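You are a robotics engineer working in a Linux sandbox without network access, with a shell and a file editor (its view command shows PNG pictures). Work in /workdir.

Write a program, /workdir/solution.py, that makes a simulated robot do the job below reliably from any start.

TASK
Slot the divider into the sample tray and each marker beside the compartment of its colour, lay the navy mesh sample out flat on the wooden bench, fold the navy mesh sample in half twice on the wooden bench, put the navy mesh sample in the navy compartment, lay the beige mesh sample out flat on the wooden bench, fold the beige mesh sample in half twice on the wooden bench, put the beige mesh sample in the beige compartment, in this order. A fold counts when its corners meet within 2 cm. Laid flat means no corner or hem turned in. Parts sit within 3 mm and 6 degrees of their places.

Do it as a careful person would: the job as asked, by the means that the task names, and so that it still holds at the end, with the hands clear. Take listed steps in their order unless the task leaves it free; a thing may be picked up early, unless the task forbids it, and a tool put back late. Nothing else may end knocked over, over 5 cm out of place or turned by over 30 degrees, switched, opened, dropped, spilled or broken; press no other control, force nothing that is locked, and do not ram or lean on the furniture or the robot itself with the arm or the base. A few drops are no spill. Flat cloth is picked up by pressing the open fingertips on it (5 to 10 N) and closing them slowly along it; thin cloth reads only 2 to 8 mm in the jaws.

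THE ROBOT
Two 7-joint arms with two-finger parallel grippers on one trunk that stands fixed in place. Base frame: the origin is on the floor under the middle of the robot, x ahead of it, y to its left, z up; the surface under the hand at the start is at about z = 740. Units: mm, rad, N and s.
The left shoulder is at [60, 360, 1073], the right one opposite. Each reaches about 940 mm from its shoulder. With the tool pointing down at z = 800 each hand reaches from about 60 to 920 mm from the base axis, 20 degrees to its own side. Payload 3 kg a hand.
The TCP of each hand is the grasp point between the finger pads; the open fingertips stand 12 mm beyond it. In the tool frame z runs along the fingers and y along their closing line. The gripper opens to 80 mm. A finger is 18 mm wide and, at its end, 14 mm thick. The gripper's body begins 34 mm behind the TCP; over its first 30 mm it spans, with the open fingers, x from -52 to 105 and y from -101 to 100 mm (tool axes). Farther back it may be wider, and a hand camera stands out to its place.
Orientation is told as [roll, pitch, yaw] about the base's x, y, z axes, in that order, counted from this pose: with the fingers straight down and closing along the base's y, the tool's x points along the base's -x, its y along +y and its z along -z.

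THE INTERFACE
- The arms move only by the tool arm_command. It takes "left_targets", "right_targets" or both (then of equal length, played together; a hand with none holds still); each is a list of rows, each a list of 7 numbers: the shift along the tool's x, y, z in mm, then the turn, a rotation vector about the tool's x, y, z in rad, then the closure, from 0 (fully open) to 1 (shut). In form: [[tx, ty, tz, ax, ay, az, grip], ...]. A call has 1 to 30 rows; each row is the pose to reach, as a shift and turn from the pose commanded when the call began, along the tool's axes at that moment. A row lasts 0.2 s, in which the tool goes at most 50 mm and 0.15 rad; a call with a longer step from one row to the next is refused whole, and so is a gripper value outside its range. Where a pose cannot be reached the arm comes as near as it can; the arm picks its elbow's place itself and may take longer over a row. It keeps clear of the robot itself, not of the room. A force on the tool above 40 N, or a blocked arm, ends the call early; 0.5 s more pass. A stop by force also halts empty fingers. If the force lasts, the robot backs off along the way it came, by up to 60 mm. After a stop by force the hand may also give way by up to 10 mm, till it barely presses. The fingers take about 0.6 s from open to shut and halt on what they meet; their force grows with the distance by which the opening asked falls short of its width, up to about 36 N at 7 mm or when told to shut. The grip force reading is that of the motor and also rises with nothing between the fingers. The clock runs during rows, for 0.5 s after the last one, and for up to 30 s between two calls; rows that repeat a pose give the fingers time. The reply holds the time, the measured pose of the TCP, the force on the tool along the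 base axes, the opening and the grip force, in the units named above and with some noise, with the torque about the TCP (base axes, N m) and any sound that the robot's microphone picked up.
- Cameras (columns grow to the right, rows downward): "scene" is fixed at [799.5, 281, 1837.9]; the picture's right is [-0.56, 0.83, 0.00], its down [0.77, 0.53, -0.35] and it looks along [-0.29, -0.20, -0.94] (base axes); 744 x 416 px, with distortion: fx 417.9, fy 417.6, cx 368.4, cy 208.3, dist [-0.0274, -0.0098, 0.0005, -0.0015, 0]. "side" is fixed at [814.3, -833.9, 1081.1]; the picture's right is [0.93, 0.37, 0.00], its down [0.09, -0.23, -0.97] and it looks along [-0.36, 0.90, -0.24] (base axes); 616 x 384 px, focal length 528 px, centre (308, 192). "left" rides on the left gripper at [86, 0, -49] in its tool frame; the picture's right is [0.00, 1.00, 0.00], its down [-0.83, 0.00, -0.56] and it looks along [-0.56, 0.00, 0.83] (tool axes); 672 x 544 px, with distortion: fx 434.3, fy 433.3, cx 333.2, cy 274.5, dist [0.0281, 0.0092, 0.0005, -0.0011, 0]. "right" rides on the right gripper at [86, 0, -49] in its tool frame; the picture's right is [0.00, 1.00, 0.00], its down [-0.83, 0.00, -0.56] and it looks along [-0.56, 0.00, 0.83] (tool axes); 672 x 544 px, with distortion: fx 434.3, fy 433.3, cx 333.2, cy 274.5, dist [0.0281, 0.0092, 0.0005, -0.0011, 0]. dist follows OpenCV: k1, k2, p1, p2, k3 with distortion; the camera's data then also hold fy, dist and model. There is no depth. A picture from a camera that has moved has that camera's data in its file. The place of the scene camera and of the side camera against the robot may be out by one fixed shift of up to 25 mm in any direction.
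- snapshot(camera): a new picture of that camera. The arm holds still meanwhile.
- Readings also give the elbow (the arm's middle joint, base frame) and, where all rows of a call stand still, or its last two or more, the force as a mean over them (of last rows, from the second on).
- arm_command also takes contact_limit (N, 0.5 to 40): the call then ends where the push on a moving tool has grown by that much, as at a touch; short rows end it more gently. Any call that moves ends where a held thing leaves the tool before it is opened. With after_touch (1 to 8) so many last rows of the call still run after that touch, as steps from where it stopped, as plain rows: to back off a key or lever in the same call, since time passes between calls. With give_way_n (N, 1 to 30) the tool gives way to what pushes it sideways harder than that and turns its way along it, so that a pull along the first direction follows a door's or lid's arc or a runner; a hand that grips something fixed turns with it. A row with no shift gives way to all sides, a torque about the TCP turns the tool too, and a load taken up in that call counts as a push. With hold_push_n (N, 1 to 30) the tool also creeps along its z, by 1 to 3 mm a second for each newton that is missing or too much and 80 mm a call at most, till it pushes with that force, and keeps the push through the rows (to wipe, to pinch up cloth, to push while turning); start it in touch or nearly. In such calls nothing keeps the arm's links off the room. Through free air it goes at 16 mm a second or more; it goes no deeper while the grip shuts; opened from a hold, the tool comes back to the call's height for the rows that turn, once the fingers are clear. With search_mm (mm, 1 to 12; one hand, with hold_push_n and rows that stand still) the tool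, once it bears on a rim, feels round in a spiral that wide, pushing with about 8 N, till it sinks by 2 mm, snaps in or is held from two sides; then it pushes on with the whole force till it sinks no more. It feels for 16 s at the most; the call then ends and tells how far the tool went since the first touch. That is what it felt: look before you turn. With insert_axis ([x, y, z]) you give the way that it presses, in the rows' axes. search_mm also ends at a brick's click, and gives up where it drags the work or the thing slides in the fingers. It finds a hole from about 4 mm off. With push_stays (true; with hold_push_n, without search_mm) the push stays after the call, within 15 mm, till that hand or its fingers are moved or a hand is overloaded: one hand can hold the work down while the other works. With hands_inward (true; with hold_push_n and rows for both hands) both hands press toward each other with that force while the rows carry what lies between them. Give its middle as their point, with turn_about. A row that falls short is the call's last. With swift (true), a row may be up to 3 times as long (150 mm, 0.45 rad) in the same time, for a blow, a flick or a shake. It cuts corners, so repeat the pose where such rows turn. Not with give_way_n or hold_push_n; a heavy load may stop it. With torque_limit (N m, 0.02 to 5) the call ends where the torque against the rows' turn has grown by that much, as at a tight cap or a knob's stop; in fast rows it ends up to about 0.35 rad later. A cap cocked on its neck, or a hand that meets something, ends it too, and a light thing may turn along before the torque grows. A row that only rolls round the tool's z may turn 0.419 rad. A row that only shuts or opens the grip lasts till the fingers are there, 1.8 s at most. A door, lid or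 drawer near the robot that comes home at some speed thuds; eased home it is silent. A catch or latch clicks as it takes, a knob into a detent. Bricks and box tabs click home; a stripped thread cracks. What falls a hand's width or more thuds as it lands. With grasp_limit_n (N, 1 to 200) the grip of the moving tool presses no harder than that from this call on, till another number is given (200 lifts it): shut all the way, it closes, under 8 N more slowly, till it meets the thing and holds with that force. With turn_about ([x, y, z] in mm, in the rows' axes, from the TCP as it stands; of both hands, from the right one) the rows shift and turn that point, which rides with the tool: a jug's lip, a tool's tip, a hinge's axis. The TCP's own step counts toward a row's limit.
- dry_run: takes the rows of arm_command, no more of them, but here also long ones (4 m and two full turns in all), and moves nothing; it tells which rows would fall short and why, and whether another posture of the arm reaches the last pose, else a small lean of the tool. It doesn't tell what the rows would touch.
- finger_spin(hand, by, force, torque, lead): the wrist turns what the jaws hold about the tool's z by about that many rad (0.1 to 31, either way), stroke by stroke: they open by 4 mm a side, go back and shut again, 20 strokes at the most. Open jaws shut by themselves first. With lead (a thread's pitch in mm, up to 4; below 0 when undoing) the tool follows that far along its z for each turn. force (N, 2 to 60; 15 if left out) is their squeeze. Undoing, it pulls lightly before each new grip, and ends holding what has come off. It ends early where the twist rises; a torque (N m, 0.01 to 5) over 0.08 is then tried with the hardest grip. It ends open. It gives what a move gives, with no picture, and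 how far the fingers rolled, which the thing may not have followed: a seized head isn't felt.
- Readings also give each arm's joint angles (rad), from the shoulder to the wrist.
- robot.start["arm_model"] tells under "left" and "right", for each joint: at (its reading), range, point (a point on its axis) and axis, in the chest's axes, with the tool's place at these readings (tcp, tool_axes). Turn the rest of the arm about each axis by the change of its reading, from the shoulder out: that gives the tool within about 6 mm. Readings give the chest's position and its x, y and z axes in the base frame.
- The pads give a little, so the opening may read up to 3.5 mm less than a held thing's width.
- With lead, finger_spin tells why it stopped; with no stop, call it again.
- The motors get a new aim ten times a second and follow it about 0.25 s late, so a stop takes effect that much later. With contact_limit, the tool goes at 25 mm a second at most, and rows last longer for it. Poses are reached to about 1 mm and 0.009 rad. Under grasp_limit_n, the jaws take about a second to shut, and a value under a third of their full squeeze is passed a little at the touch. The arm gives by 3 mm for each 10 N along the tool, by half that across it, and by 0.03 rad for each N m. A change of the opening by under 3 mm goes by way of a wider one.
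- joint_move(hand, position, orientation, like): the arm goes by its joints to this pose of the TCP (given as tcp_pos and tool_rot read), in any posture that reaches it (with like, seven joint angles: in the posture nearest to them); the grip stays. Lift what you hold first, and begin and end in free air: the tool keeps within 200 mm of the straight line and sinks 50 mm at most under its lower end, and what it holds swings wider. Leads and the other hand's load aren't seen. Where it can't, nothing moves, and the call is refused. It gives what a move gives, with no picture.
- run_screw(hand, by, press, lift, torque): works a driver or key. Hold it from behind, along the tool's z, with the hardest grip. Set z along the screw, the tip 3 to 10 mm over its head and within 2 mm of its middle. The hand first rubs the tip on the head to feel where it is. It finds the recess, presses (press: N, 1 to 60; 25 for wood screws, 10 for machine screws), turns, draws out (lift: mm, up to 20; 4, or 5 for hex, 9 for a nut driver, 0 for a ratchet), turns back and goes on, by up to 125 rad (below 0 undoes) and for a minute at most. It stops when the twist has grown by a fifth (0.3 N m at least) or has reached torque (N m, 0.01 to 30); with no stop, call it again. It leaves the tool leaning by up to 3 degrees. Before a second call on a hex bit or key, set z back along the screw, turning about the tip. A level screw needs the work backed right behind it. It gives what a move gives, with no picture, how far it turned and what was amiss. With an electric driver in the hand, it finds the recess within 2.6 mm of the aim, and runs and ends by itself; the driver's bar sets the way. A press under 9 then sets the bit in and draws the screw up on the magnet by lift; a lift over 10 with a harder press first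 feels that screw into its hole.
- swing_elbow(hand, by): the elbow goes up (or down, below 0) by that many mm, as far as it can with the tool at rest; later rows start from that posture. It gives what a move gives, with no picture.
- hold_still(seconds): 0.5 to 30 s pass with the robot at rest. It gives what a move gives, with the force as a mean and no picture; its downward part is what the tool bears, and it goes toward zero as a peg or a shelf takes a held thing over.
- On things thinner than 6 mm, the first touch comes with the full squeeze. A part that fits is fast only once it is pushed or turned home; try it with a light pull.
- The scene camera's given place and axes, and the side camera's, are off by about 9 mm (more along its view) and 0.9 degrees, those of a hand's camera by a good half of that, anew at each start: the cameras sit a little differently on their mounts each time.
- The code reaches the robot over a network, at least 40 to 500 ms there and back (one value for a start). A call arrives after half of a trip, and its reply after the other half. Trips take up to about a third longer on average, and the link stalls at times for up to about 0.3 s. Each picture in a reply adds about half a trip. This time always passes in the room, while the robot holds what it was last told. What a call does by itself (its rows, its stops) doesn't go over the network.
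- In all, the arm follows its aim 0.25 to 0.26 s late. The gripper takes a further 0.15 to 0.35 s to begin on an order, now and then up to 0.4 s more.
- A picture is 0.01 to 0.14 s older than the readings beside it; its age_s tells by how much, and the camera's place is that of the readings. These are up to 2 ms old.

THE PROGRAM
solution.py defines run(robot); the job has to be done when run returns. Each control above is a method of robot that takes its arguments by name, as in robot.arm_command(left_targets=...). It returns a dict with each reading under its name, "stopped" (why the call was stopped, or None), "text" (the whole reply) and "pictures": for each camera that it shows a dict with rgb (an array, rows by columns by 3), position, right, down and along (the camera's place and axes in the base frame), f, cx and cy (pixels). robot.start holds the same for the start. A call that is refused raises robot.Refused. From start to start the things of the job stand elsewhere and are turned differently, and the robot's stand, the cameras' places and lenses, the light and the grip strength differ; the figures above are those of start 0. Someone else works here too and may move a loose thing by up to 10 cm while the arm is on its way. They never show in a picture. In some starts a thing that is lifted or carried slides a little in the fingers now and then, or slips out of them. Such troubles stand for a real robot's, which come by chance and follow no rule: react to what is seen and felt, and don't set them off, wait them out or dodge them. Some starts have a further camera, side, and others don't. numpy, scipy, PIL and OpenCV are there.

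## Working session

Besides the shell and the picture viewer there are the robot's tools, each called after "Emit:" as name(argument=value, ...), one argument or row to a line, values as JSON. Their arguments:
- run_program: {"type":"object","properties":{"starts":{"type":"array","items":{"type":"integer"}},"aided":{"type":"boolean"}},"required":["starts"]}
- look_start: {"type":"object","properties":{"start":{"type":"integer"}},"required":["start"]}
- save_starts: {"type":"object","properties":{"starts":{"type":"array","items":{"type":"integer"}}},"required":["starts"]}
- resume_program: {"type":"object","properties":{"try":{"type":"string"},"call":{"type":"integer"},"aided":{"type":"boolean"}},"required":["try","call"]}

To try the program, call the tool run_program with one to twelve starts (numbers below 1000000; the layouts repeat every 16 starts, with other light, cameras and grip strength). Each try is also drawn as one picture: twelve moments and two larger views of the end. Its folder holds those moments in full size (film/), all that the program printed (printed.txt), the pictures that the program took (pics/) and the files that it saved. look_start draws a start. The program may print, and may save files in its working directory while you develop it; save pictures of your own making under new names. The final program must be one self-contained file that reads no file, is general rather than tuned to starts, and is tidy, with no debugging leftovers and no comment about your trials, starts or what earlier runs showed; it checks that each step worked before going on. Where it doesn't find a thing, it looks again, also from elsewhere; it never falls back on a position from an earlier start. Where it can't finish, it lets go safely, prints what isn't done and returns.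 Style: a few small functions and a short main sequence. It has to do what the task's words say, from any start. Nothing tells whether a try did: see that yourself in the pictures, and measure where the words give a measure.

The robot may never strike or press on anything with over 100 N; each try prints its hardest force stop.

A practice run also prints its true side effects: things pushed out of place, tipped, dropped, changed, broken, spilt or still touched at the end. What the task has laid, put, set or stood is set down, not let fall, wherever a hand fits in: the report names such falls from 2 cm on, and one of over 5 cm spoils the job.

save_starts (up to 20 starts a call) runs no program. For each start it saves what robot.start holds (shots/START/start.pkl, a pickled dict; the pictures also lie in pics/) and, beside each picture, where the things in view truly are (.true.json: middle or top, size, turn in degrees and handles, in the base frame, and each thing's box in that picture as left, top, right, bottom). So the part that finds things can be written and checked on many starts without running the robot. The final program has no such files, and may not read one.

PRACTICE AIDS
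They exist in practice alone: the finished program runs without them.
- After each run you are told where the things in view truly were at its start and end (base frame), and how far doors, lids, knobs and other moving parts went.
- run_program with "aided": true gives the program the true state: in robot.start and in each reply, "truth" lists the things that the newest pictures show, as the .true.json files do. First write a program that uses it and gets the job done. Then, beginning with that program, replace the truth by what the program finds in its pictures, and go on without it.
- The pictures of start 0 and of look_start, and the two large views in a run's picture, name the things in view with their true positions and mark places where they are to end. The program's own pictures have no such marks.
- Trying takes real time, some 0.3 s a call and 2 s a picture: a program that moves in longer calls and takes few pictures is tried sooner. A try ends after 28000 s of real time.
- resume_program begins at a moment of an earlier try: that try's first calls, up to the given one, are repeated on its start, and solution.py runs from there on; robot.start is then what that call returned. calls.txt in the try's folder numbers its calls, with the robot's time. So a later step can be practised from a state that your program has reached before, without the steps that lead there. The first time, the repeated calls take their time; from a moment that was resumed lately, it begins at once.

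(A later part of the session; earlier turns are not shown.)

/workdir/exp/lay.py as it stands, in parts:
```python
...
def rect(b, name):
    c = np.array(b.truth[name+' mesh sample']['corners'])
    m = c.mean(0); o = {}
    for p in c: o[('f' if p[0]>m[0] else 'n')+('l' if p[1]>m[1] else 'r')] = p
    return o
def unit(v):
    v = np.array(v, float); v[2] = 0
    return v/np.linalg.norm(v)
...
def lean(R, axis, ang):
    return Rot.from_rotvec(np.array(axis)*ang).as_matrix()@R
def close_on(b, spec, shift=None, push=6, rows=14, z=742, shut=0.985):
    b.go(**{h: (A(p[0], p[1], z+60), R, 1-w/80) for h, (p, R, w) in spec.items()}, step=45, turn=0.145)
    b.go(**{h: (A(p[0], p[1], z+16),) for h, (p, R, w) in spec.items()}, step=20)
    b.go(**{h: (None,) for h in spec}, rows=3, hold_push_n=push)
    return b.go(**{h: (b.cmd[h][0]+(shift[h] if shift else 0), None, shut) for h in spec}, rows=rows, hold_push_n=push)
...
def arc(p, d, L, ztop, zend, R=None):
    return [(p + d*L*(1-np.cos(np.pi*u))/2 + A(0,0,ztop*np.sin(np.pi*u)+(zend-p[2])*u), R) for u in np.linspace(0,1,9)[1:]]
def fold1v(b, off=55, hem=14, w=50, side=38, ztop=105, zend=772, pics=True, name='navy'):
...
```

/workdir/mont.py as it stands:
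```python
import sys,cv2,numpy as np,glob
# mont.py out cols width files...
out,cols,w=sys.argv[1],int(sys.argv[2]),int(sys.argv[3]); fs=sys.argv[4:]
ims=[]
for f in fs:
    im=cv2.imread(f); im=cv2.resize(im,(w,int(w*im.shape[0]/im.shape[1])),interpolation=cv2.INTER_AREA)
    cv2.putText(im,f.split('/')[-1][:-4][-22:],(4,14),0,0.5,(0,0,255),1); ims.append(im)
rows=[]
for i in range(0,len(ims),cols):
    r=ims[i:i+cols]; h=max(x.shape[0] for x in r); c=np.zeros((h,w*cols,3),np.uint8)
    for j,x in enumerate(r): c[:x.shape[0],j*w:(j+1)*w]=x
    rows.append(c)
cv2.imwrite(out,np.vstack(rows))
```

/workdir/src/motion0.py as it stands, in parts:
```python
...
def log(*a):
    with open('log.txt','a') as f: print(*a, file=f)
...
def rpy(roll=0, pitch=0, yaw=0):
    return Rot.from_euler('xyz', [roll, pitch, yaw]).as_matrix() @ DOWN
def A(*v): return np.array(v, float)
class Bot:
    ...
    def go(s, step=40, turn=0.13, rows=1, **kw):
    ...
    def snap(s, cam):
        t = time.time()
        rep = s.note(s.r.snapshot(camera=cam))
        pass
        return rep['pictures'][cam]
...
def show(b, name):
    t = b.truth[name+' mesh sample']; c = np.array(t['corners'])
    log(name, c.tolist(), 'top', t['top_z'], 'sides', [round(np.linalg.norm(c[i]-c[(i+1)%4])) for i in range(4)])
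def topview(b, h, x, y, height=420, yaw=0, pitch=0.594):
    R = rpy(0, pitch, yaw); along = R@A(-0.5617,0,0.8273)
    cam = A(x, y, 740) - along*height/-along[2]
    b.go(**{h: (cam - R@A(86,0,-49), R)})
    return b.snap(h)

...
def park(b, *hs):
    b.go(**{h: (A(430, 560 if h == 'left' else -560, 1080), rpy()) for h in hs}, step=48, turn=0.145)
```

View /workdir/v/a.png

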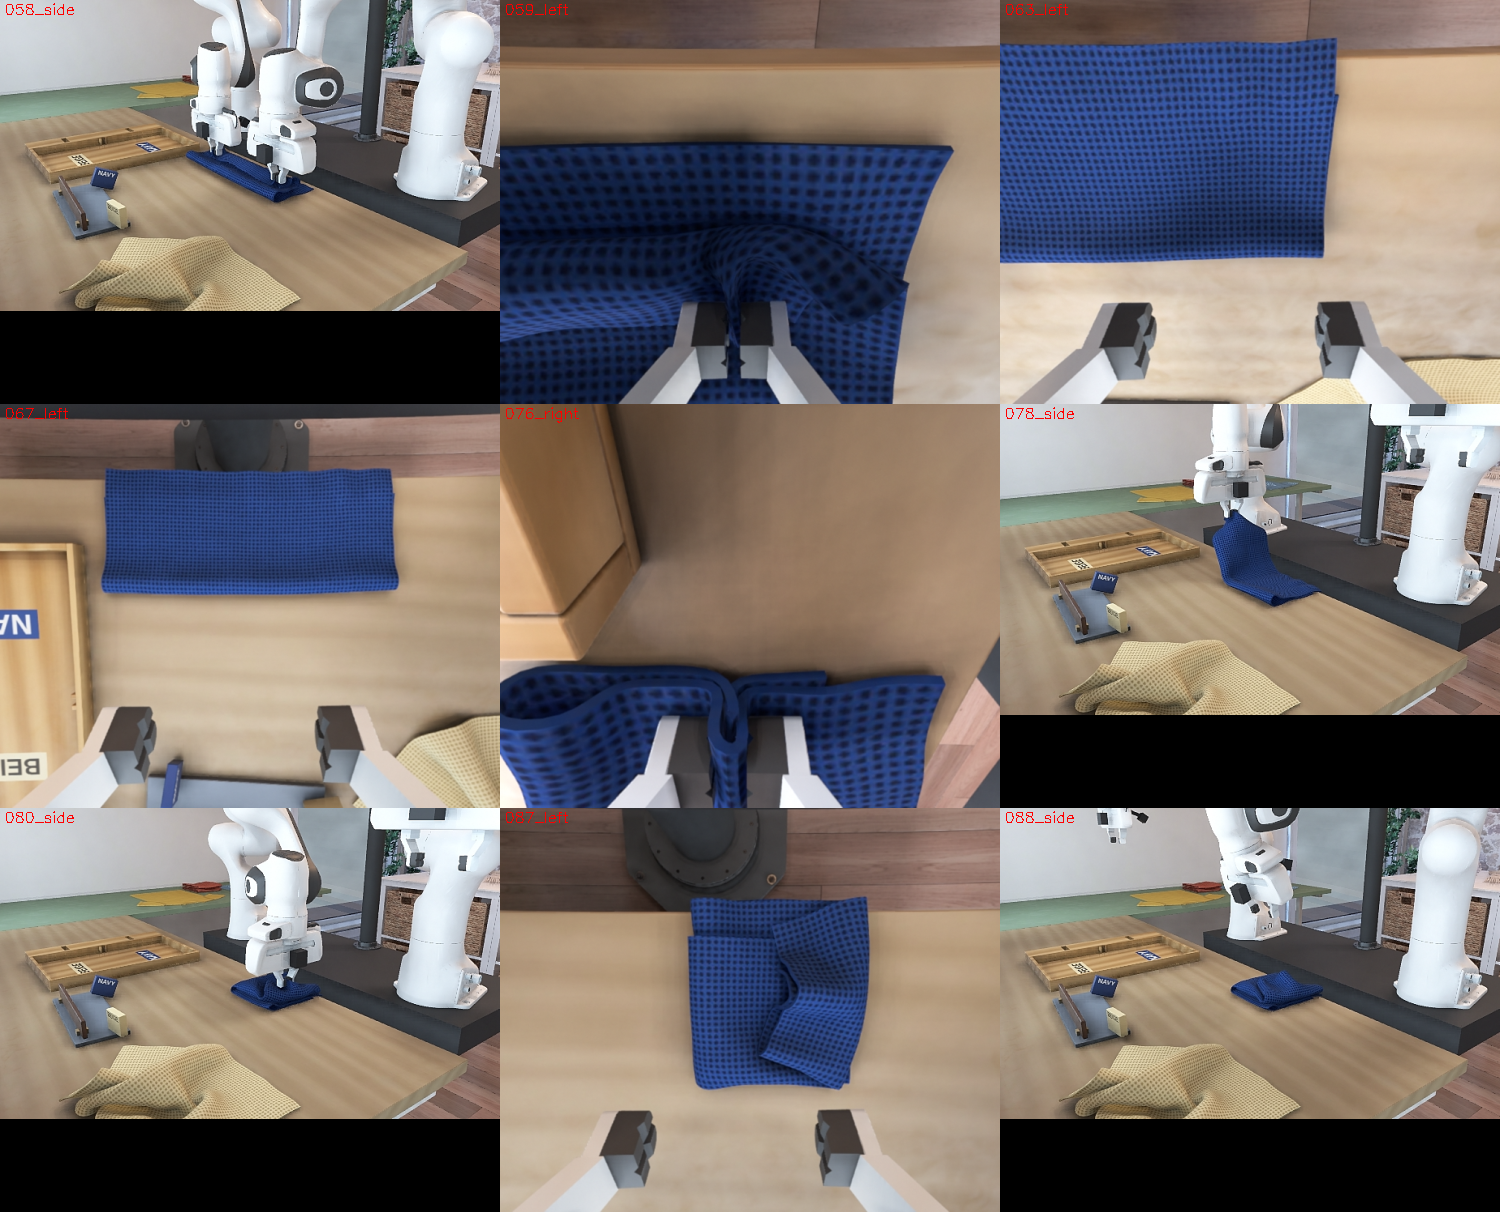

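```bash
cd /workdir; ls; ls runs; cat src/motion0.py
```

```text
exp
last.sh
mont.py
pics
runs
shots
solution.py
src
start0
v
002_start1
003_start1
004_start1
004_start2
004_start4
005_start1
005_start10
005_start11
005_start12
005_start2
005_start3
005_start4
005_start5
005_start6
005_start7
005_start8
005_start9
006_start10
006_start12
006_start15
006_start4
006_start5
006_start9
007_start12
007_start15
007_start9
008_start12
008_start15
008_start5
008_start9
009_start5
010_start5
011_start5
import time
import numpy as np
import cv2
from scipy.spatial.transform import Rotation as Rot, Slerp

def log(*a):
    with open('log.txt','a') as f: print(*a, file=f)
DOWN = np.diag([-1.0, 1.0, -1.0])
def rpy(roll=0, pitch=0, yaw=0):
    return Rot.from_euler('xyz', [roll, pitch, yaw]).as_matrix() @ DOWN
def A(*v): return np.array(v, float)
class Bot:
    def __init__(s, robot):
        s.r = robot; s.last = robot.start; s.cmd = {}; s.grip = {}
        s.truth = {}
        s.note(robot.start)
        for h in ('left', 'right'):
            s.cmd[h] = s.pose(h); s.grip[h] = 1.0 if s.last[h+'_grip_width'] < 12 else max(0, 1 - s.last[h+'_grip_width']/80)
    def note(s, rep):
        if 'left_tcp_pos' in rep: s.last = rep
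        for t in (rep.get('truth') or []):
            if isinstance(t, dict): s.truth[t['name']] = t
        return rep
    def pose(s, h):
        return np.array(s.last[h+'_tcp_pos']), rpy(*s.last[h+'_tool_rot'])
    def play(s, paths, **kw):
        n = max(len(p) for p in paths.values())
        for i in range(0, n, 30):
            args = {}
            for h, p in paths.items():
                p = p + [p[-1]]*(n-len(p))
                p0, R0 = s.cmd[h]
                args[h+'_targets'] = [[*map(float, R0.T@(q-p0)), *map(float, Rot.from_matrix(R0.T@R).as_rotvec()), float(g)] for q, R, g in p[i:i+30]]
                q, R, g = p[i:i+30][-1]
                s.cmd[h] = (q, R); s.grip[h] = g
            t = time.time()
            rep = s.note(s.r.arm_command(**args, **kw))
            log('  call %.1fs t=%.1f' % (time.time()-t, rep['time']), (rep['stopped'] or '')[:30], *[(h, rep[h+'_tcp_pos'], rep[h+'_contact_force'], rep[h+'_grip_width']) for h in paths])
            for h in paths:
                (p, R), (q, Q) = s.pose(h), s.cmd[h]
                far = np.linalg.norm(p-q) > 7
                if far and not kw.get('hold_push_n') and not rep['stopped']: log('    SHORT', h, np.round(q-p), rep[h+'_joint angles'], rep[h+'_tool_rot'], rep['text'].split(']]')[-1][:200].replace('\n',' '))
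                s.cmd[h] = (p if far or rep['stopped'] or kw.get('hold_push_n') else q, R if Rot.from_matrix(R.T@Q).magnitude() > 0.02 else Q)
            if rep['stopped']: break
        return rep
    def go(s, step=40, turn=0.13, rows=1, **kw):
        goals = {h: kw.pop(h) for h in ('left', 'right') if h in kw}
        legs = {h: (g if isinstance(g, list) else [g]) for h, g in goals.items()}
        cur = {h: (*s.cmd[h], s.grip[h]) for h in legs}
        paths = {h: [] for h in legs}
        for k in range(max(len(l) for l in legs.values())):
            n = rows; nxt = {}
            for h, l in legs.items():
                g = tuple(l[min(k, len(l)-1)]) + (None, None)
                nxt[h] = tuple(c if v is None else v for v, c in zip(g[:3], cur[h]))
                n = max(n, int(np.ceil(np.linalg.norm(nxt[h][0]-cur[h][0])/step)), int(np.ceil(Rot.from_matrix(cur[h][1].T@nxt[h][1]).magnitude()/turn)))
            for h in legs:
                (p0, R0, g0), (p1, R1, g1) = cur[h], nxt[h]
                rv = Rot.from_matrix(R0.T@R1).as_rotvec()
                for i in range(1, n+1):
                    u = i/n
                    paths[h].append((p0+(np.array(p1)-p0)*u, R0@Rot.from_rotvec(rv*u).as_matrix(), g0+(g1-g0)*u))
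                cur[h] = (np.array(p1, float), R1, g1)
        return s.play(paths, **kw)
    def snap(s, cam):
        t = time.time()
        rep = s.note(s.r.snapshot(camera=cam))
        pass
        return rep['pictures'][cam]
def startno():
    import os
    return int(os.getcwd().split('start')[-1].split('_')[0])
def pinch(b, spec, push=7, rows=6, z=742):
    # spec: hand -> (xy, R, opening)
    b.go(**{h: (A(p[0], p[1], z+60), R, 1-w/80) for h, (p, R, w) in spec.items()})
    b.go(**{h: (A(p[0], p[1], z+15),) for h, (p, R, w) in spec.items()}, step=25)
    b.go(**{h: (None,) for h in spec}, rows=3, hold_push_n=push)
    return b.go(**{h: (None, None, 1.0) for h in spec}, rows=rows, hold_push_n=push)
def show(b, name):
    t = b.truth[name+' mesh sample']; c = np.array(t['corners'])
    log(name, c.tolist(), 'top', t['top_z'], 'sides', [round(np.linalg.norm(c[i]-c[(i+1)%4])) for i in range(4)])
def topview(b, h, x, y, height=420, yaw=0, pitch=0.594):
    R = rpy(0, pitch, yaw); along = R@A(-0.5617,0,0.8273)
    cam = A(x, y, 740) - along*height/-along[2]
    b.go(**{h: (cam - R@A(86,0,-49), R)})
    return b.snap(h)

def yaw_of(d):
    return np.arctan2(-d[1], -d[0])
def look_cloth(b, cx, cy, h='left'):
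    o = 'right' if h == 'left' else 'left'
    park(b, o)
    p = topview(b, h, cx, cy, 430, pitch=0.5)
    return p
def park(b, *hs):
    b.go(**{h: (A(430, 560 if h == 'left' else -560, 1080), rpy()) for h in hs}, step=48, turn=0.145)
```

```bash
cd /workdir; cat exp/lay.py; echo ------; cat exp/e7.py; echo -----; cat exp/e6.py; cat last.sh; cat runs/011_start5/calls.txt | tail -40
```

```text
def stretch(b, x, y, z, D0, D1, Rr, Rl):
    b.go(right=(A(x,y-D0/2,z),Rr), left=(A(x,y+D0/2,z),Rl), step=35, turn=0.14)
    b.go(right=(A(x,y-D1/2,z),), left=(A(x,y+D1/2,z),), step=5, contact_limit=2.5)
    D = b.cmd['left'][0][1]-b.cmd['right'][0][1]
    log('D', D)
    return D
def release(b, *hs, up=120):
    b.go(**{h:(None,None,0.3) for h in hs}, rows=3)
    b.go(**{h:(b.cmd[h][0]+A(0,0,up),) for h in hs}, step=30)
def drag(b, way, y, D):
    b.go(right=[(A(x,y-D/2,z),) for x,z in way], left=[(A(x,y+D/2,z),) for x,z in way], step=32)
def lay_navy(b, variant=0):
    T = b.truth
    a = A(*T['navy mesh sample']['corners'][1]); c = A(*T['navy mesh sample']['corners'][3])
    edge = T['wooden bench']['top'][0]-405; wall = T['sample tray']['centre'][1]+155
    da = A(-0.087,0.996,0)
    pa = a+da*47; pc = c+A(0,-38,0)
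    Rc = rpy(0,0,0) if variant == 0 else rpy(0,0,-np.pi/2)
    b.go(right=(A(pa[0],pa[1]-30,900), rpy(0,0,yaw_of(-da))), left=(A(pc[0],pc[1]+30,900),Rc), turn=0.145)
    pinch(b, {'right': (pa, rpy(0,0,yaw_of(-da)), 50), 'left': (pc, Rc, 70)}, push=6, rows=15, z=745)
    ym = wall+215
    b.go(**{h:(b.cmd[h][0]+A(0,0,150),) for h in ('left','right')})
    D = stretch(b, edge+120, ym, 1130, 250, 450, rpy(0,0,np.radians(110)), Rc)
    b.snap('side')
    drag(b, [(edge-10,1130),(edge-10,1060),(edge+80,980),(edge+220,850),(edge+345,768)], ym, D-10)
    release(b,'left','right')
    look_cloth(b, edge+210, ym); show(b,'navy')
def lay_beige(b, variant=0):
    T = b.truth
    edge = T['wooden bench']['top'][0]-405; wall = T['sample tray']['centre'][1]+155
    a = A(*T['navy mesh sample']['corners'][1]); da = A(-0.087,0.996,0); pa = a+da*47
    b.go(right=(A(pa[0],pa[1]-30,900), rpy(0,0,yaw_of(-da))), turn=0.145)
    pinch(b, {'right': (pa, rpy(0,0,yaw_of(-da)), 50)}, push=6, rows=15)
    b.go(right=[(A(480,0,1050),),(A(500,wall-420,1000),),(A(500,wall-600,800),)], step=48); release(b,'right')
    def corner(i):
        t = T['beige mesh sample']; c = A(*t['corners'][i]); d = A(*t['centre'])-c; d[2]=0; d/=np.linalg.norm(d)
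        return c, d
    c, d = corner(1)
    pinch(b, {'left': (c+d*47, rpy(0,0,yaw_of(d)), 50)}, push=6, rows=15)
    p = b.cmd['left'][0]
    b.go(left=[(p+A(0,0,15),),(p+A(-150,10,15),),(A(edge+130,wall+150,770),)], step=30)
    release(b,'left')
    look_cloth(b, edge+210, wall+300); show(b,'beige')
def rect(b, name):
    c = np.array(b.truth[name+' mesh sample']['corners'])
    m = c.mean(0); o = {}
    for p in c: o[('f' if p[0]>m[0] else 'n')+('l' if p[1]>m[1] else 'r')] = p
    return o
def unit(v):
    v = np.array(v, float); v[2] = 0
    return v/np.linalg.norm(v)
def pinch2(b, spec, push=6, rows=14, z=742, shut=1.0):
    b.go(**{h: (A(p[0], p[1], z+70), R, 1-w/80) for h, (p, R, w) in spec.items()}, step=45, turn=0.145)
    b.go(**{h: (A(p[0], p[1], z+15),) for h, (p, R, w) in spec.items()}, step=20)
    b.go(**{h: (None,) for h in spec}, rows=3, hold_push_n=push)
    return b.go(**{h: (None, None, shut) for h in spec}, rows=rows, hold_push_n=push)
def lean(R, axis, ang):
    return Rot.from_rotvec(np.array(axis)*ang).as_matrix()@R
def close_on(b, spec, shift=None, push=6, rows=14, z=742, shut=0.985):
    b.go(**{h: (A(p[0], p[1], z+60), R, 1-w/80) for h, (p, R, w) in spec.items()}, step=45, turn=0.145)
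    b.go(**{h: (A(p[0], p[1], z+16),) for h, (p, R, w) in spec.items()}, step=20)
    b.go(**{h: (None,) for h in spec}, rows=3, hold_push_n=push)
    return b.go(**{h: (b.cmd[h][0]+(shift[h] if shift else 0), None, shut) for h in spec}, rows=rows, hold_push_n=push)
def fold1(b, th=50, off=22, hem=14, w=50, side=38, ztop=115, zend=770, pics=True):
    c = rect(b,'navy')
    b.go(left=(A(500,300,950),rpy(0,0,-np.pi/2)), right=(A(500,-250,950),rpy(0,0,np.pi/2)), turn=0.145, step=48)
    e = unit(c['fl']-c['fr']); n = A(e[1],-e[0],0); yaw = np.arctan2(n[1],n[0])
    R = rpy(0,0,yaw+np.pi)
    b.go(left=(A(520,220,900),rpy(0,0,-2.9)), right=(A(520,-180,900),rpy(0,0,2.9)), turn=0.145, step=48)
    close_on(b, {'right': (c['fr']+e*side-n*hem, R, w), 'left': (c['fl']-e*side-n*hem, R, w)}, shift={'right': e*(w/2-4), 'left': -e*(w/2-4)})
    W = np.dot(c['fl']-c['nl'], n)
    path = {}
    for h in ('left','right'):
        p = b.cmd[h][0]; L = W-hem-off; path[h] = []
        for u in np.linspace(0,1,9)[1:]:
            a = np.pi*u
            q = p - n*L*(1-np.cos(a))/2 + A(0,0,ztop*np.sin(a)+(zend-p[2])*u)
            path[h].append((q, lean(R, e, -np.radians(th)*min(1,u*1.3))))
    b.go(**path, step=30)
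    if pics: b.snap('side'); b.snap('left')
    b.go(left=(None,None,0.3), right=(None,None,0.3), rows=4)
    if pics: b.snap('left')
    b.go(**{h:[(b.cmd[h][0]-n*40+A(0,0,15),),(b.cmd[h][0]-n*50+A(0,0,120),R)] for h in path}, step=20)
    b.go(left=(A(400,300,1000),rpy(0,0,-np.pi/2)), right=(A(400,-350,1000),rpy(0,0,np.pi/2)), turn=0.145, step=48)
    m = sum(c.values())/4
    look_cloth(b, m[0], m[1]); b.snap('side'); show(b,'navy')
def arc(p, d, L, ztop, zend, R=None):
    return [(p + d*L*(1-np.cos(np.pi*u))/2 + A(0,0,ztop*np.sin(np.pi*u)+(zend-p[2])*u), R) for u in np.linspace(0,1,9)[1:]]
def fold1v(b, off=55, hem=14, w=50, side=38, ztop=105, zend=772, pics=True, name='navy'):
    c = rect(b,name)
    e = unit(c['fl']-c['fr']); n = A(e[1],-e[0],0); yaw = np.arctan2(n[1],n[0])
    R = rpy(0,0,yaw)
    b.go(left=(c['fl']+A(0,0,180),R), right=(c['fr']+A(0,0,180),R), turn=0.145, step=48)
    close_on(b, {'right': (c['fr']+e*side-n*hem, R, w), 'left': (c['fl']-e*side-n*hem, R, w)}, shift={'right': e*(w/2-6), 'left': -e*(w/2-6)})
    W = np.dot(c['fl']-c['nl'], n)
    b.go(**{h: arc(b.cmd[h][0], -n, W-hem-off, ztop, zend) for h in ('left','right')}, step=30)
    if pics: b.snap('side'); b.snap('left')
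    b.go(left=(None,None,0.3), right=(None,None,0.3))
    b.go(**{h:[(b.cmd[h][0]-n*20+A(0,0,40),),(b.cmd[h][0]-n*20+A(0,0,120),R)] for h in ('left','right')}, step=20)
    if pics: b.snap('left')
    m = sum(c.values())/4
    look_cloth(b, m[0], m[1]); show(b,name)
def fold2v(b, off=55, hem=16, w=64, ztop=140, zend=782, push=6, name='navy', bias=0):
    c = rect(b,name)
    e = unit(c['fl']-c['fr']); n = A(e[1],-e[0],0); yaw = np.arctan2(n[1],n[0])
    R = rpy(0,0,yaw+np.pi/2)
    park(b,'left')
    m = (c['fr']+c['nr'])/2+e*hem+n*bias
    b.go(right=(m+A(0,0,180),R), turn=0.145, step=48)
    close_on(b, {'right': (m, R, w)}, push=push, z=746); b.snap('right')
    L = np.linalg.norm(c['fl']-c['fr'])
    P = arc(b.cmd['right'][0], e, L-hem-off, ztop, zend)
    b.go(right=P[:3], step=30); b.snap('side')
    b.go(right=P[3:], step=30); b.snap('side')
    b.go(right=(None,None,0.1))
    p = b.cmd['right'][0]
    b.go(right=[(p+e*20+A(0,0,40),),(p+e*20+A(0,0,120),)], step=20)
    m = sum(c.values())/4
    park(b,'right'); topview(b,'left',m[0]+20,m[1]+90,280,pitch=0.4); b.snap('side'); show(b,name)
------
def run(robot):
    b = Bot(robot); t0=time.time()
    fold1v(b)
    fold2v(b)
    log(time.time()-t0)
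-----
def run(robot):
    b = Bot(robot); t0=time.time()
    edge, wall = 268, -195
    r, l = A(394,-75,742), A(525,277,742)
    e = unit(l-r); n = A(e[1],-e[0],0); yaw = np.arctan2(n[1],n[0])
    R = rpy(0,0,yaw)
    b.go(left=(A(500,300,950),R), right=(A(420,-100,950),R), turn=0.145)
    pinch2(b, {'right': (r+e*40+n*16, R, 50), 'left': (l-e*40+n*16, R, 50)}, shut=0.985)
    b.snap('left')
    ym = 30
    b.go(**{h:(b.cmd[h][0]+A(60,0,150),) for h in ('left','right')})
    D = stretch(b, edge+330, ym, 1090, 230, 330, rpy(), rpy())
    b.snap('side')
    drag(b, [(edge+380,1060),(edge+340,1020),(edge+180,870),(edge+45,765)], ym, D-4)
    b.snap('side'); b.snap('left')
    b.go(left=(b.cmd['left'][0]*A(1,1,0)+A(0,0,759),), right=(b.cmd['right'][0]*A(1,1,0)+A(0,0,759),))
    release(b,'left','right')
    look_cloth(b, edge+190, ym); show(b,'navy')
    log(time.time()-t0)
#!/bin/bash
# last.sh npics cols width
r=$(ls -d /workdir/runs/* | tail -1); date; echo $r; grep -v "^stopped in" $r/log.txt | cut -c1-170 | tail -${4:-14}; python3 /workdir/mont.py /workdir/v/a.png $2 $3 $(ls $r/pics/*.png | tail -$1)
26 71.1 s arm_command
27 71.2 s snapshot
28 71.4 s snapshot
29 72.4 s arm_command
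30 75.2 s arm_command
31 76.7 s arm_command
32 79.6 s arm_command
33 82.0 s arm_command
34 76.8 s snapshot
35 80.3 s arm_command
36 82.8 s arm_command
37 84.1 s arm_command
38 85.3 s arm_command
39 88.8 s arm_command
40 92.7 s arm_command
41 92.8 s snapshot
42 93.0 s snapshot
43 98.8 s arm_command
44 100.8 s arm_command
45 101.0 s snapshot
46 103.9 s arm_command
47 106.3 s arm_command
48 106.5 s snapshot
49 109.6 s arm_command
50 112.5 s arm_command
51 113.7 s arm_command
52 115.0 s arm_command
53 116.2 s arm_command
54 127.4 s arm_command
55 127.6 s snapshot
56 129.7 s arm_command
57 129.9 s snapshot
58 132.9 s arm_command
59 133.1 s snapshot
60 134.7 s arm_command
61 136.7 s arm_command
62 141.5 s arm_command
63 145.3 s arm_command
64 145.5 s snapshot
65 145.7 s snapshot
```

```bash
cd /workdir; ls runs/011_start5 runs/011_start5/pics runs/011_start5/film; python3 mont.py v/a.png 3 600 $(ls runs/011_start5/pics/*.png | tail -9)
```

```text
runs/011_start5:
calls.txt
film
film.png
log.txt
pics
printed.txt
solution.py

runs/011_start5/film:
00_77s.png
01_83s.png
02_89s.png
03_89s.png
04_99s.png
05_106s.png
06_113s.png
07_128s.png
08_135s.png
09_135s.png
10_145s.png
11_146s.png

runs/011_start5/pics:
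049_left.json
049_left.png
058_side.json
058_side.png
059_left.json
059_left.png
063_left.json
063_left.png
067_left.json
067_left.png
076_right.json
076_right.png
078_side.json
078_side.png
080_side.json
080_side.png
087_left.json
087_left.png
088_side.json
088_side.png
```

View /workdir/v/a.png

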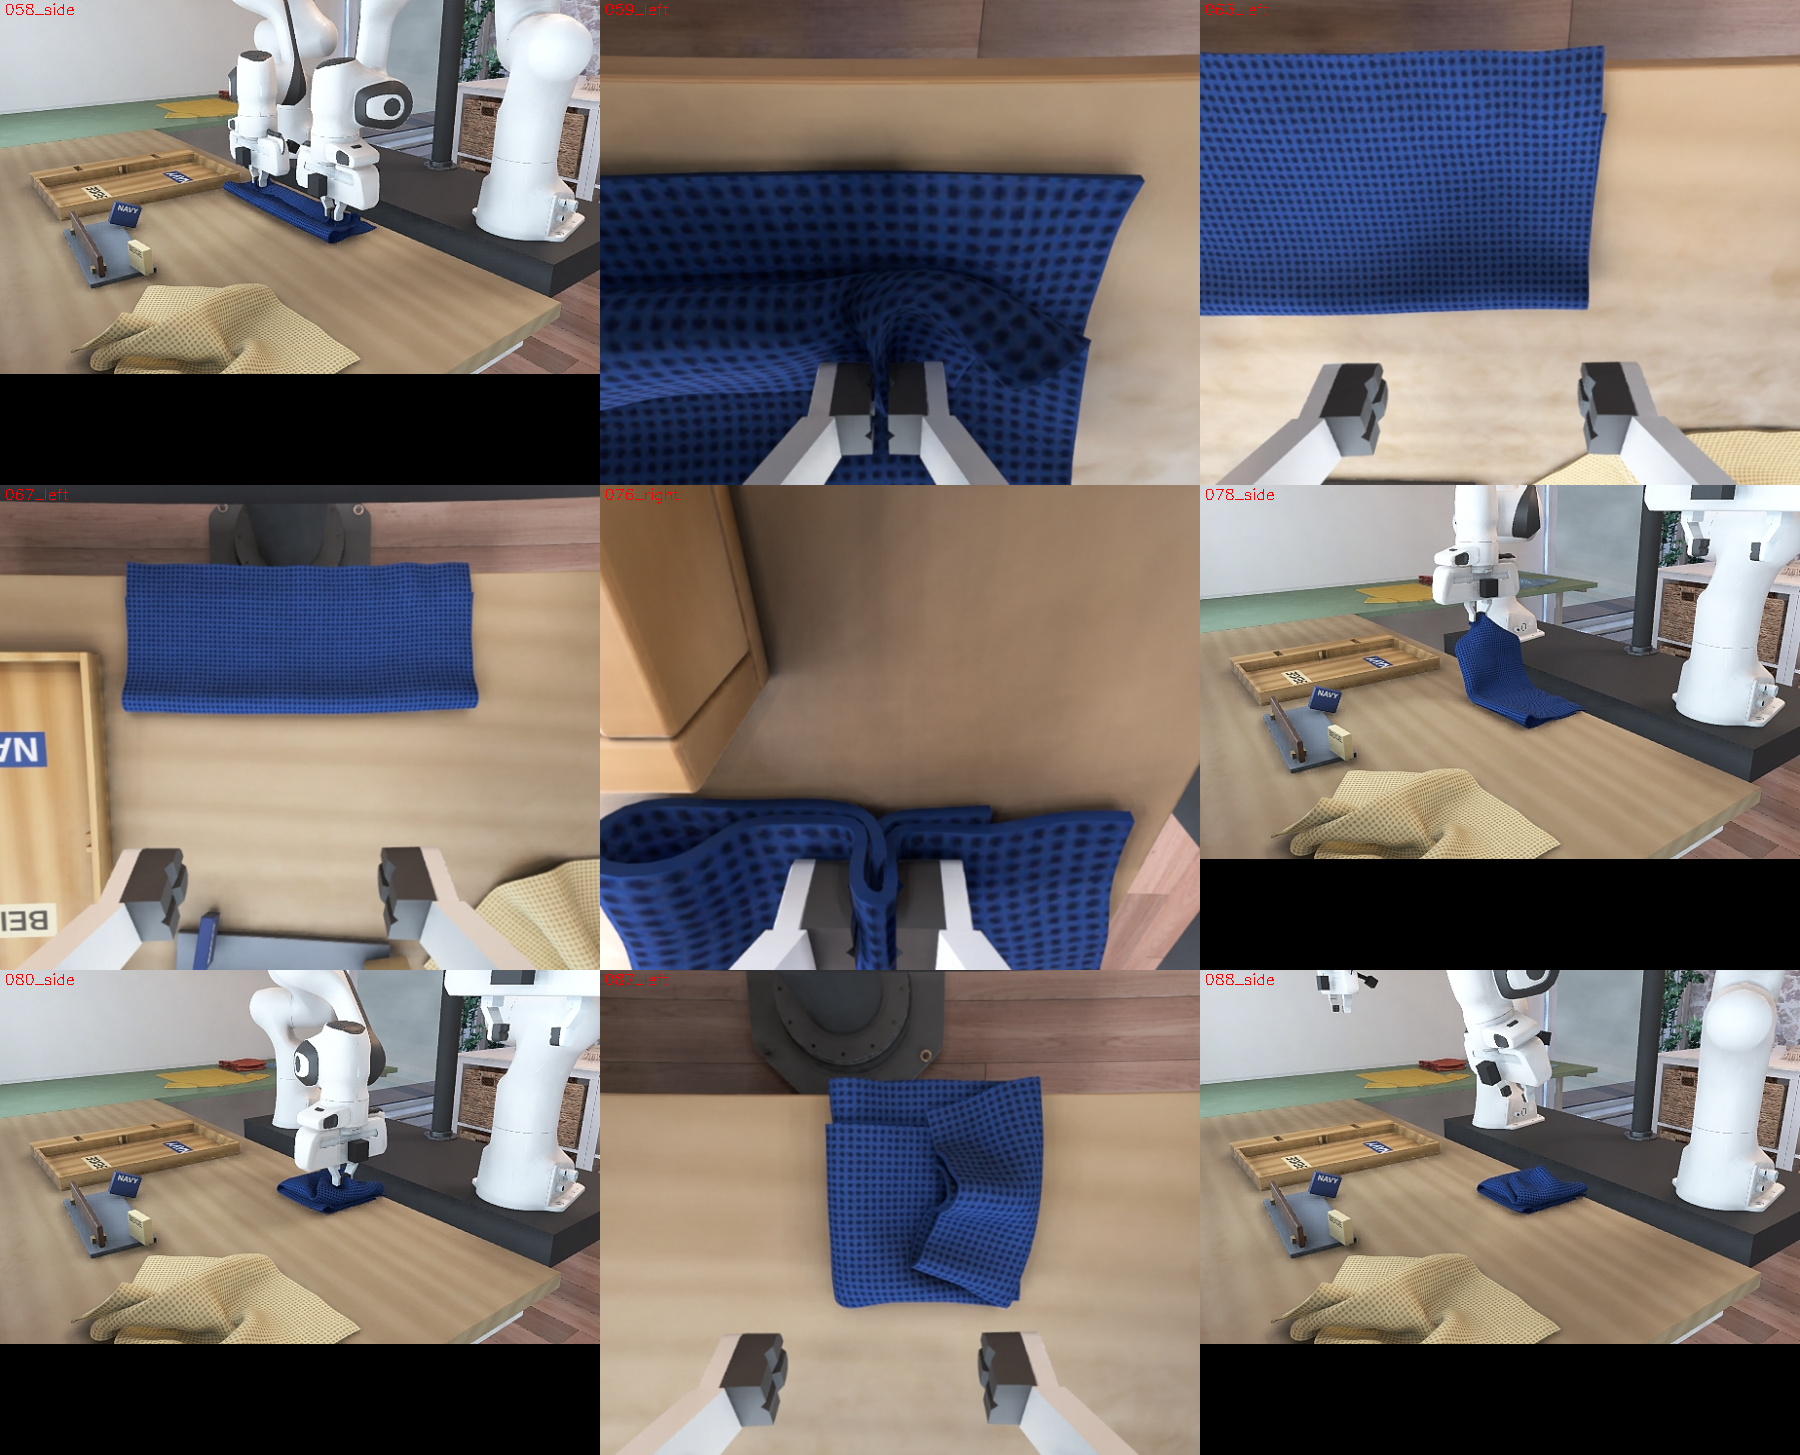

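```bash
cd /workdir; cat >> exp/lay.py <<'EOF'
def runno():
    import os
    return int(os.path.basename(os.getcwd()).split('_')[0])
def fold2l(b, h='left', yawo=-np.pi/2, th=50, off=50, hem=16, w=64, ztop=120, zend=830, push=6, name='navy', bias=0):
    c = rect(b,name)
    e = unit(c['fl']-c['fr']); n = A(e[1],-e[0],0); yaw = np.arctan2(n[1],n[0])
    R = rpy(0,0,yaw+yawo); o = 'left' if h=='right' else 'right'
    park(b,o)
    m = (c['fr']+c['nr'])/2+e*hem+n*bias
    b.go(**{h:(m+A(0,0,180),R)}, turn=0.145, step=48)
    close_on(b, {h: (m, R, w)}, push=push, z=746)
    L = np.linalg.norm(c['fl']-c['fr'])
    P = arc(b.cmd[h][0], e, L-hem-off, ztop, zend)
    P = [(p, lean(R, n, -np.radians(th)*min(1,(i+1)/6))) for i,(p,_) in enumerate(P)]
    b.go(**{h:P}, step=30); b.snap('side')
    b.go(**{h:(None,None,0.1)})
    p = b.cmd[h][0]
    b.go(**{h:[(p+e*30+A(0,0,30),),(p+e*40+A(0,0,120),R)]}, step=20)
    m = sum(c.values())/4
    if h=='right': park(b,'right')
    topview(b,'left',m[0]+20,m[1]+90,280,pitch=0.4); b.snap('side'); show(b,name)
EOF
cat > exp/e8.py <<'EOF'
def run(robot):
    b = Bot(robot); t0=time.time()
    fold1v(b, off=85, pics=False)
    fold2l(b)
    log(time.time()-t0)
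EOF
cat src/motion0.py exp/lay.py exp/e8.py > solution.py
```

```text
(no output)
```

Emit:
resume_program(
  try="009_start5",
  call=34,
  aided=true,
)

```text
start 5: the program ran to its end; ended at 127 s after 24 calls; force stops 0; side effects: none; picture: runs/012_start5/film.png
truly, at the start (base frame, mm): tray divider middle [758.0, -1.0, 767.0], turned -94.0 degrees; navy marker middle [673.0, -82.0, 770.0], turned -8.0 degrees; beige marker middle [709.0, 122.0, 770.0], turned -82.0 degrees; navy mesh sample middle [406.0, 356.0, 756.0]; wooden bench top [673.0, -210.0, 740.0], turned -90.0 degrees; navy compartment top [453.0, -319.0, 746.0], turned -90.0 degrees; beige mesh sample middle [724.0, 351.0, 756.0]; beige compartment top [653.0, -319.0, 746.0], turned -90.0 degrees; sample tray middle [553.0, -350.0, 755.0], turned -90.0 degrees; divider rest middle [728.0, 1.0, 749.0], turned -94.0 degrees
truly, at the end (base frame, mm): tray divider middle [758.0, -1.0, 767.0], turned -94.0 degrees; navy marker middle [665.0, -81.0, 769.0], turned -6.0 degrees; beige marker middle [709.0, 122.0, 770.0], turned -82.0 degrees; navy mesh sample middle [349.0, 116.0, 752.0]; wooden bench top [673.0, -210.0, 740.0], turned -90.0 degrees; navy compartment top [453.0, -319.0, 746.0], turned -90.0 degrees; beige mesh sample middle [724.0, 351.0, 756.0]; beige compartment top [653.0, -319.0, 746.0], turned -90.0 degrees; sample tray middle [553.0, -350.0, 755.0], turned -90.0 degrees; divider rest middle [728.0, 1.0, 749.0], turned -94.0 degrees
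```

```bash
cd /workdir; ./last.sh 4 2 672 24
```

```text
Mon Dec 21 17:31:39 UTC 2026
/workdir/runs/012_start5
  call 4.3s t=80.3  ('left', [576.4, 208.6, 927.4], [-0.2, 0.7, 0.3], 56.3) ('right', [577.7, -173.6, 924.2], [0.0, -0.1, -0.4], 56.0)
  call 3.0s t=82.8  ('left', [562.6, 170.6, 800.9], [0.2, -0.4, -0.7], 50.2) ('right', [564.5, -134.2, 802.8], [-0.3, -0.6, -0.1], 50.1)
  call 3.5s t=84.1  ('left', [563.6, 169.9, 757.6], [-0.3, 0.8, -0.2], 50.2) ('right', [564.8, -133.5, 759.2], [0.0, -0.3, 0.8], 50.1)
  call 4.6s t=85.3  ('left', [563.4, 170.3, 755.5], [-2.0, 0.5, 6.0], 50.1) ('right', [564.9, -133.7, 755.4], [-1.0, -1.3, 5.2], 50.1)
  call 16.7s t=88.8  ('left', [563.7, 151.7, 755.3], [-1.5, 2.1, 8.4], 4.2) ('right', [565.9, -115.2, 755.2], [0.2, -1.2, 5.7], 4.3)
  call 22.1s t=92.7  ('left', [369.4, 150.0, 769.6], [-0.2, -0.3, 0.0], 4.2) ('right', [372.1, -114.8, 769.3], [-0.1, 0.6, 0.1], 4.3)
  call 7.7s t=94.3  ('left', [369.7, 150.1, 769.2], [-0.7, -0.1, 0.7], 55.8) ('right', [372.4, -114.9, 769.3], [-0.6, -0.6, -0.4], 55.9)
  call 7.5s t=96.5  ('left', [349.2, 150.2, 890.0], [0.0, -0.2, -0.3], 55.8) ('right', [351.7, -115.1, 888.7], [0.3, -0.1, -0.2], 55.9)
  call 3.7s t=99.4  ('right', [427.0, -559.3, 1077.9], [0.0, 0.0, -0.4], 55.9)
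  call 2.3s t=101.4  ('left', [441.4, 18.3, 1083.8], [-0.8, -0.5, -0.4], 55.8)
navy [[287.0, 210.0, 745.0], [286.0, -165.0, 742.0], [423.0, -168.0, 756.0], [418.0, 210.0, 744.0]] top 770.0 sides [375, 138, 378, 131]
  call 1.3s t=102.5  ('right', [427.2, -559.4, 1078.4], [-0.3, 0.2, -0.2], 55.9)
  call 3.8s t=105.6  ('left', [354.5, -151.6, 926.3], [-0.3, -0.1, 0.0], 55.8)
  call 1.6s t=106.8  ('left', [354.5, -151.9, 803.0], [0.2, 0.3, -0.4], 63.6)
  call 2.9s t=108.1  ('left', [354.7, -151.7, 760.2], [0.5, 1.0, 3.2], 63.6)
  call 5.2s t=109.4  ('left', [354.9, -152.0, 759.7], [-0.5, 1.0, 4.5], 63.6)
  call 19.5s t=114.2  ('left', [355.4, -152.8, 759.4], [-0.4, 1.3, 6.2], 8.8)
  call 21.7s t=118.5  ('left', [348.9, 160.4, 828.3], [0.2, -0.5, -0.6], 8.4)
  call 9.3s t=120.6  ('left', [348.7, 160.1, 828.6], [0.1, 1.0, -0.1], 72.8)
  call 6.7s t=123.4  ('left', [349.3, 199.9, 948.4], [-0.6, -0.6, -1.0], 72.8)
  call 4.1s t=126.8  ('left', [376.4, 112.8, 939.6], [0.3, 0.9, 0.2], 72.8)
navy [[222.0, 96.0, 691.0], [279.0, -12.0, 755.0], [420.0, 43.0, 763.0], [358.0, 266.0, 742.0]] top 790.0 sides [138, 152, 232, 224]
158.0185317993164
```

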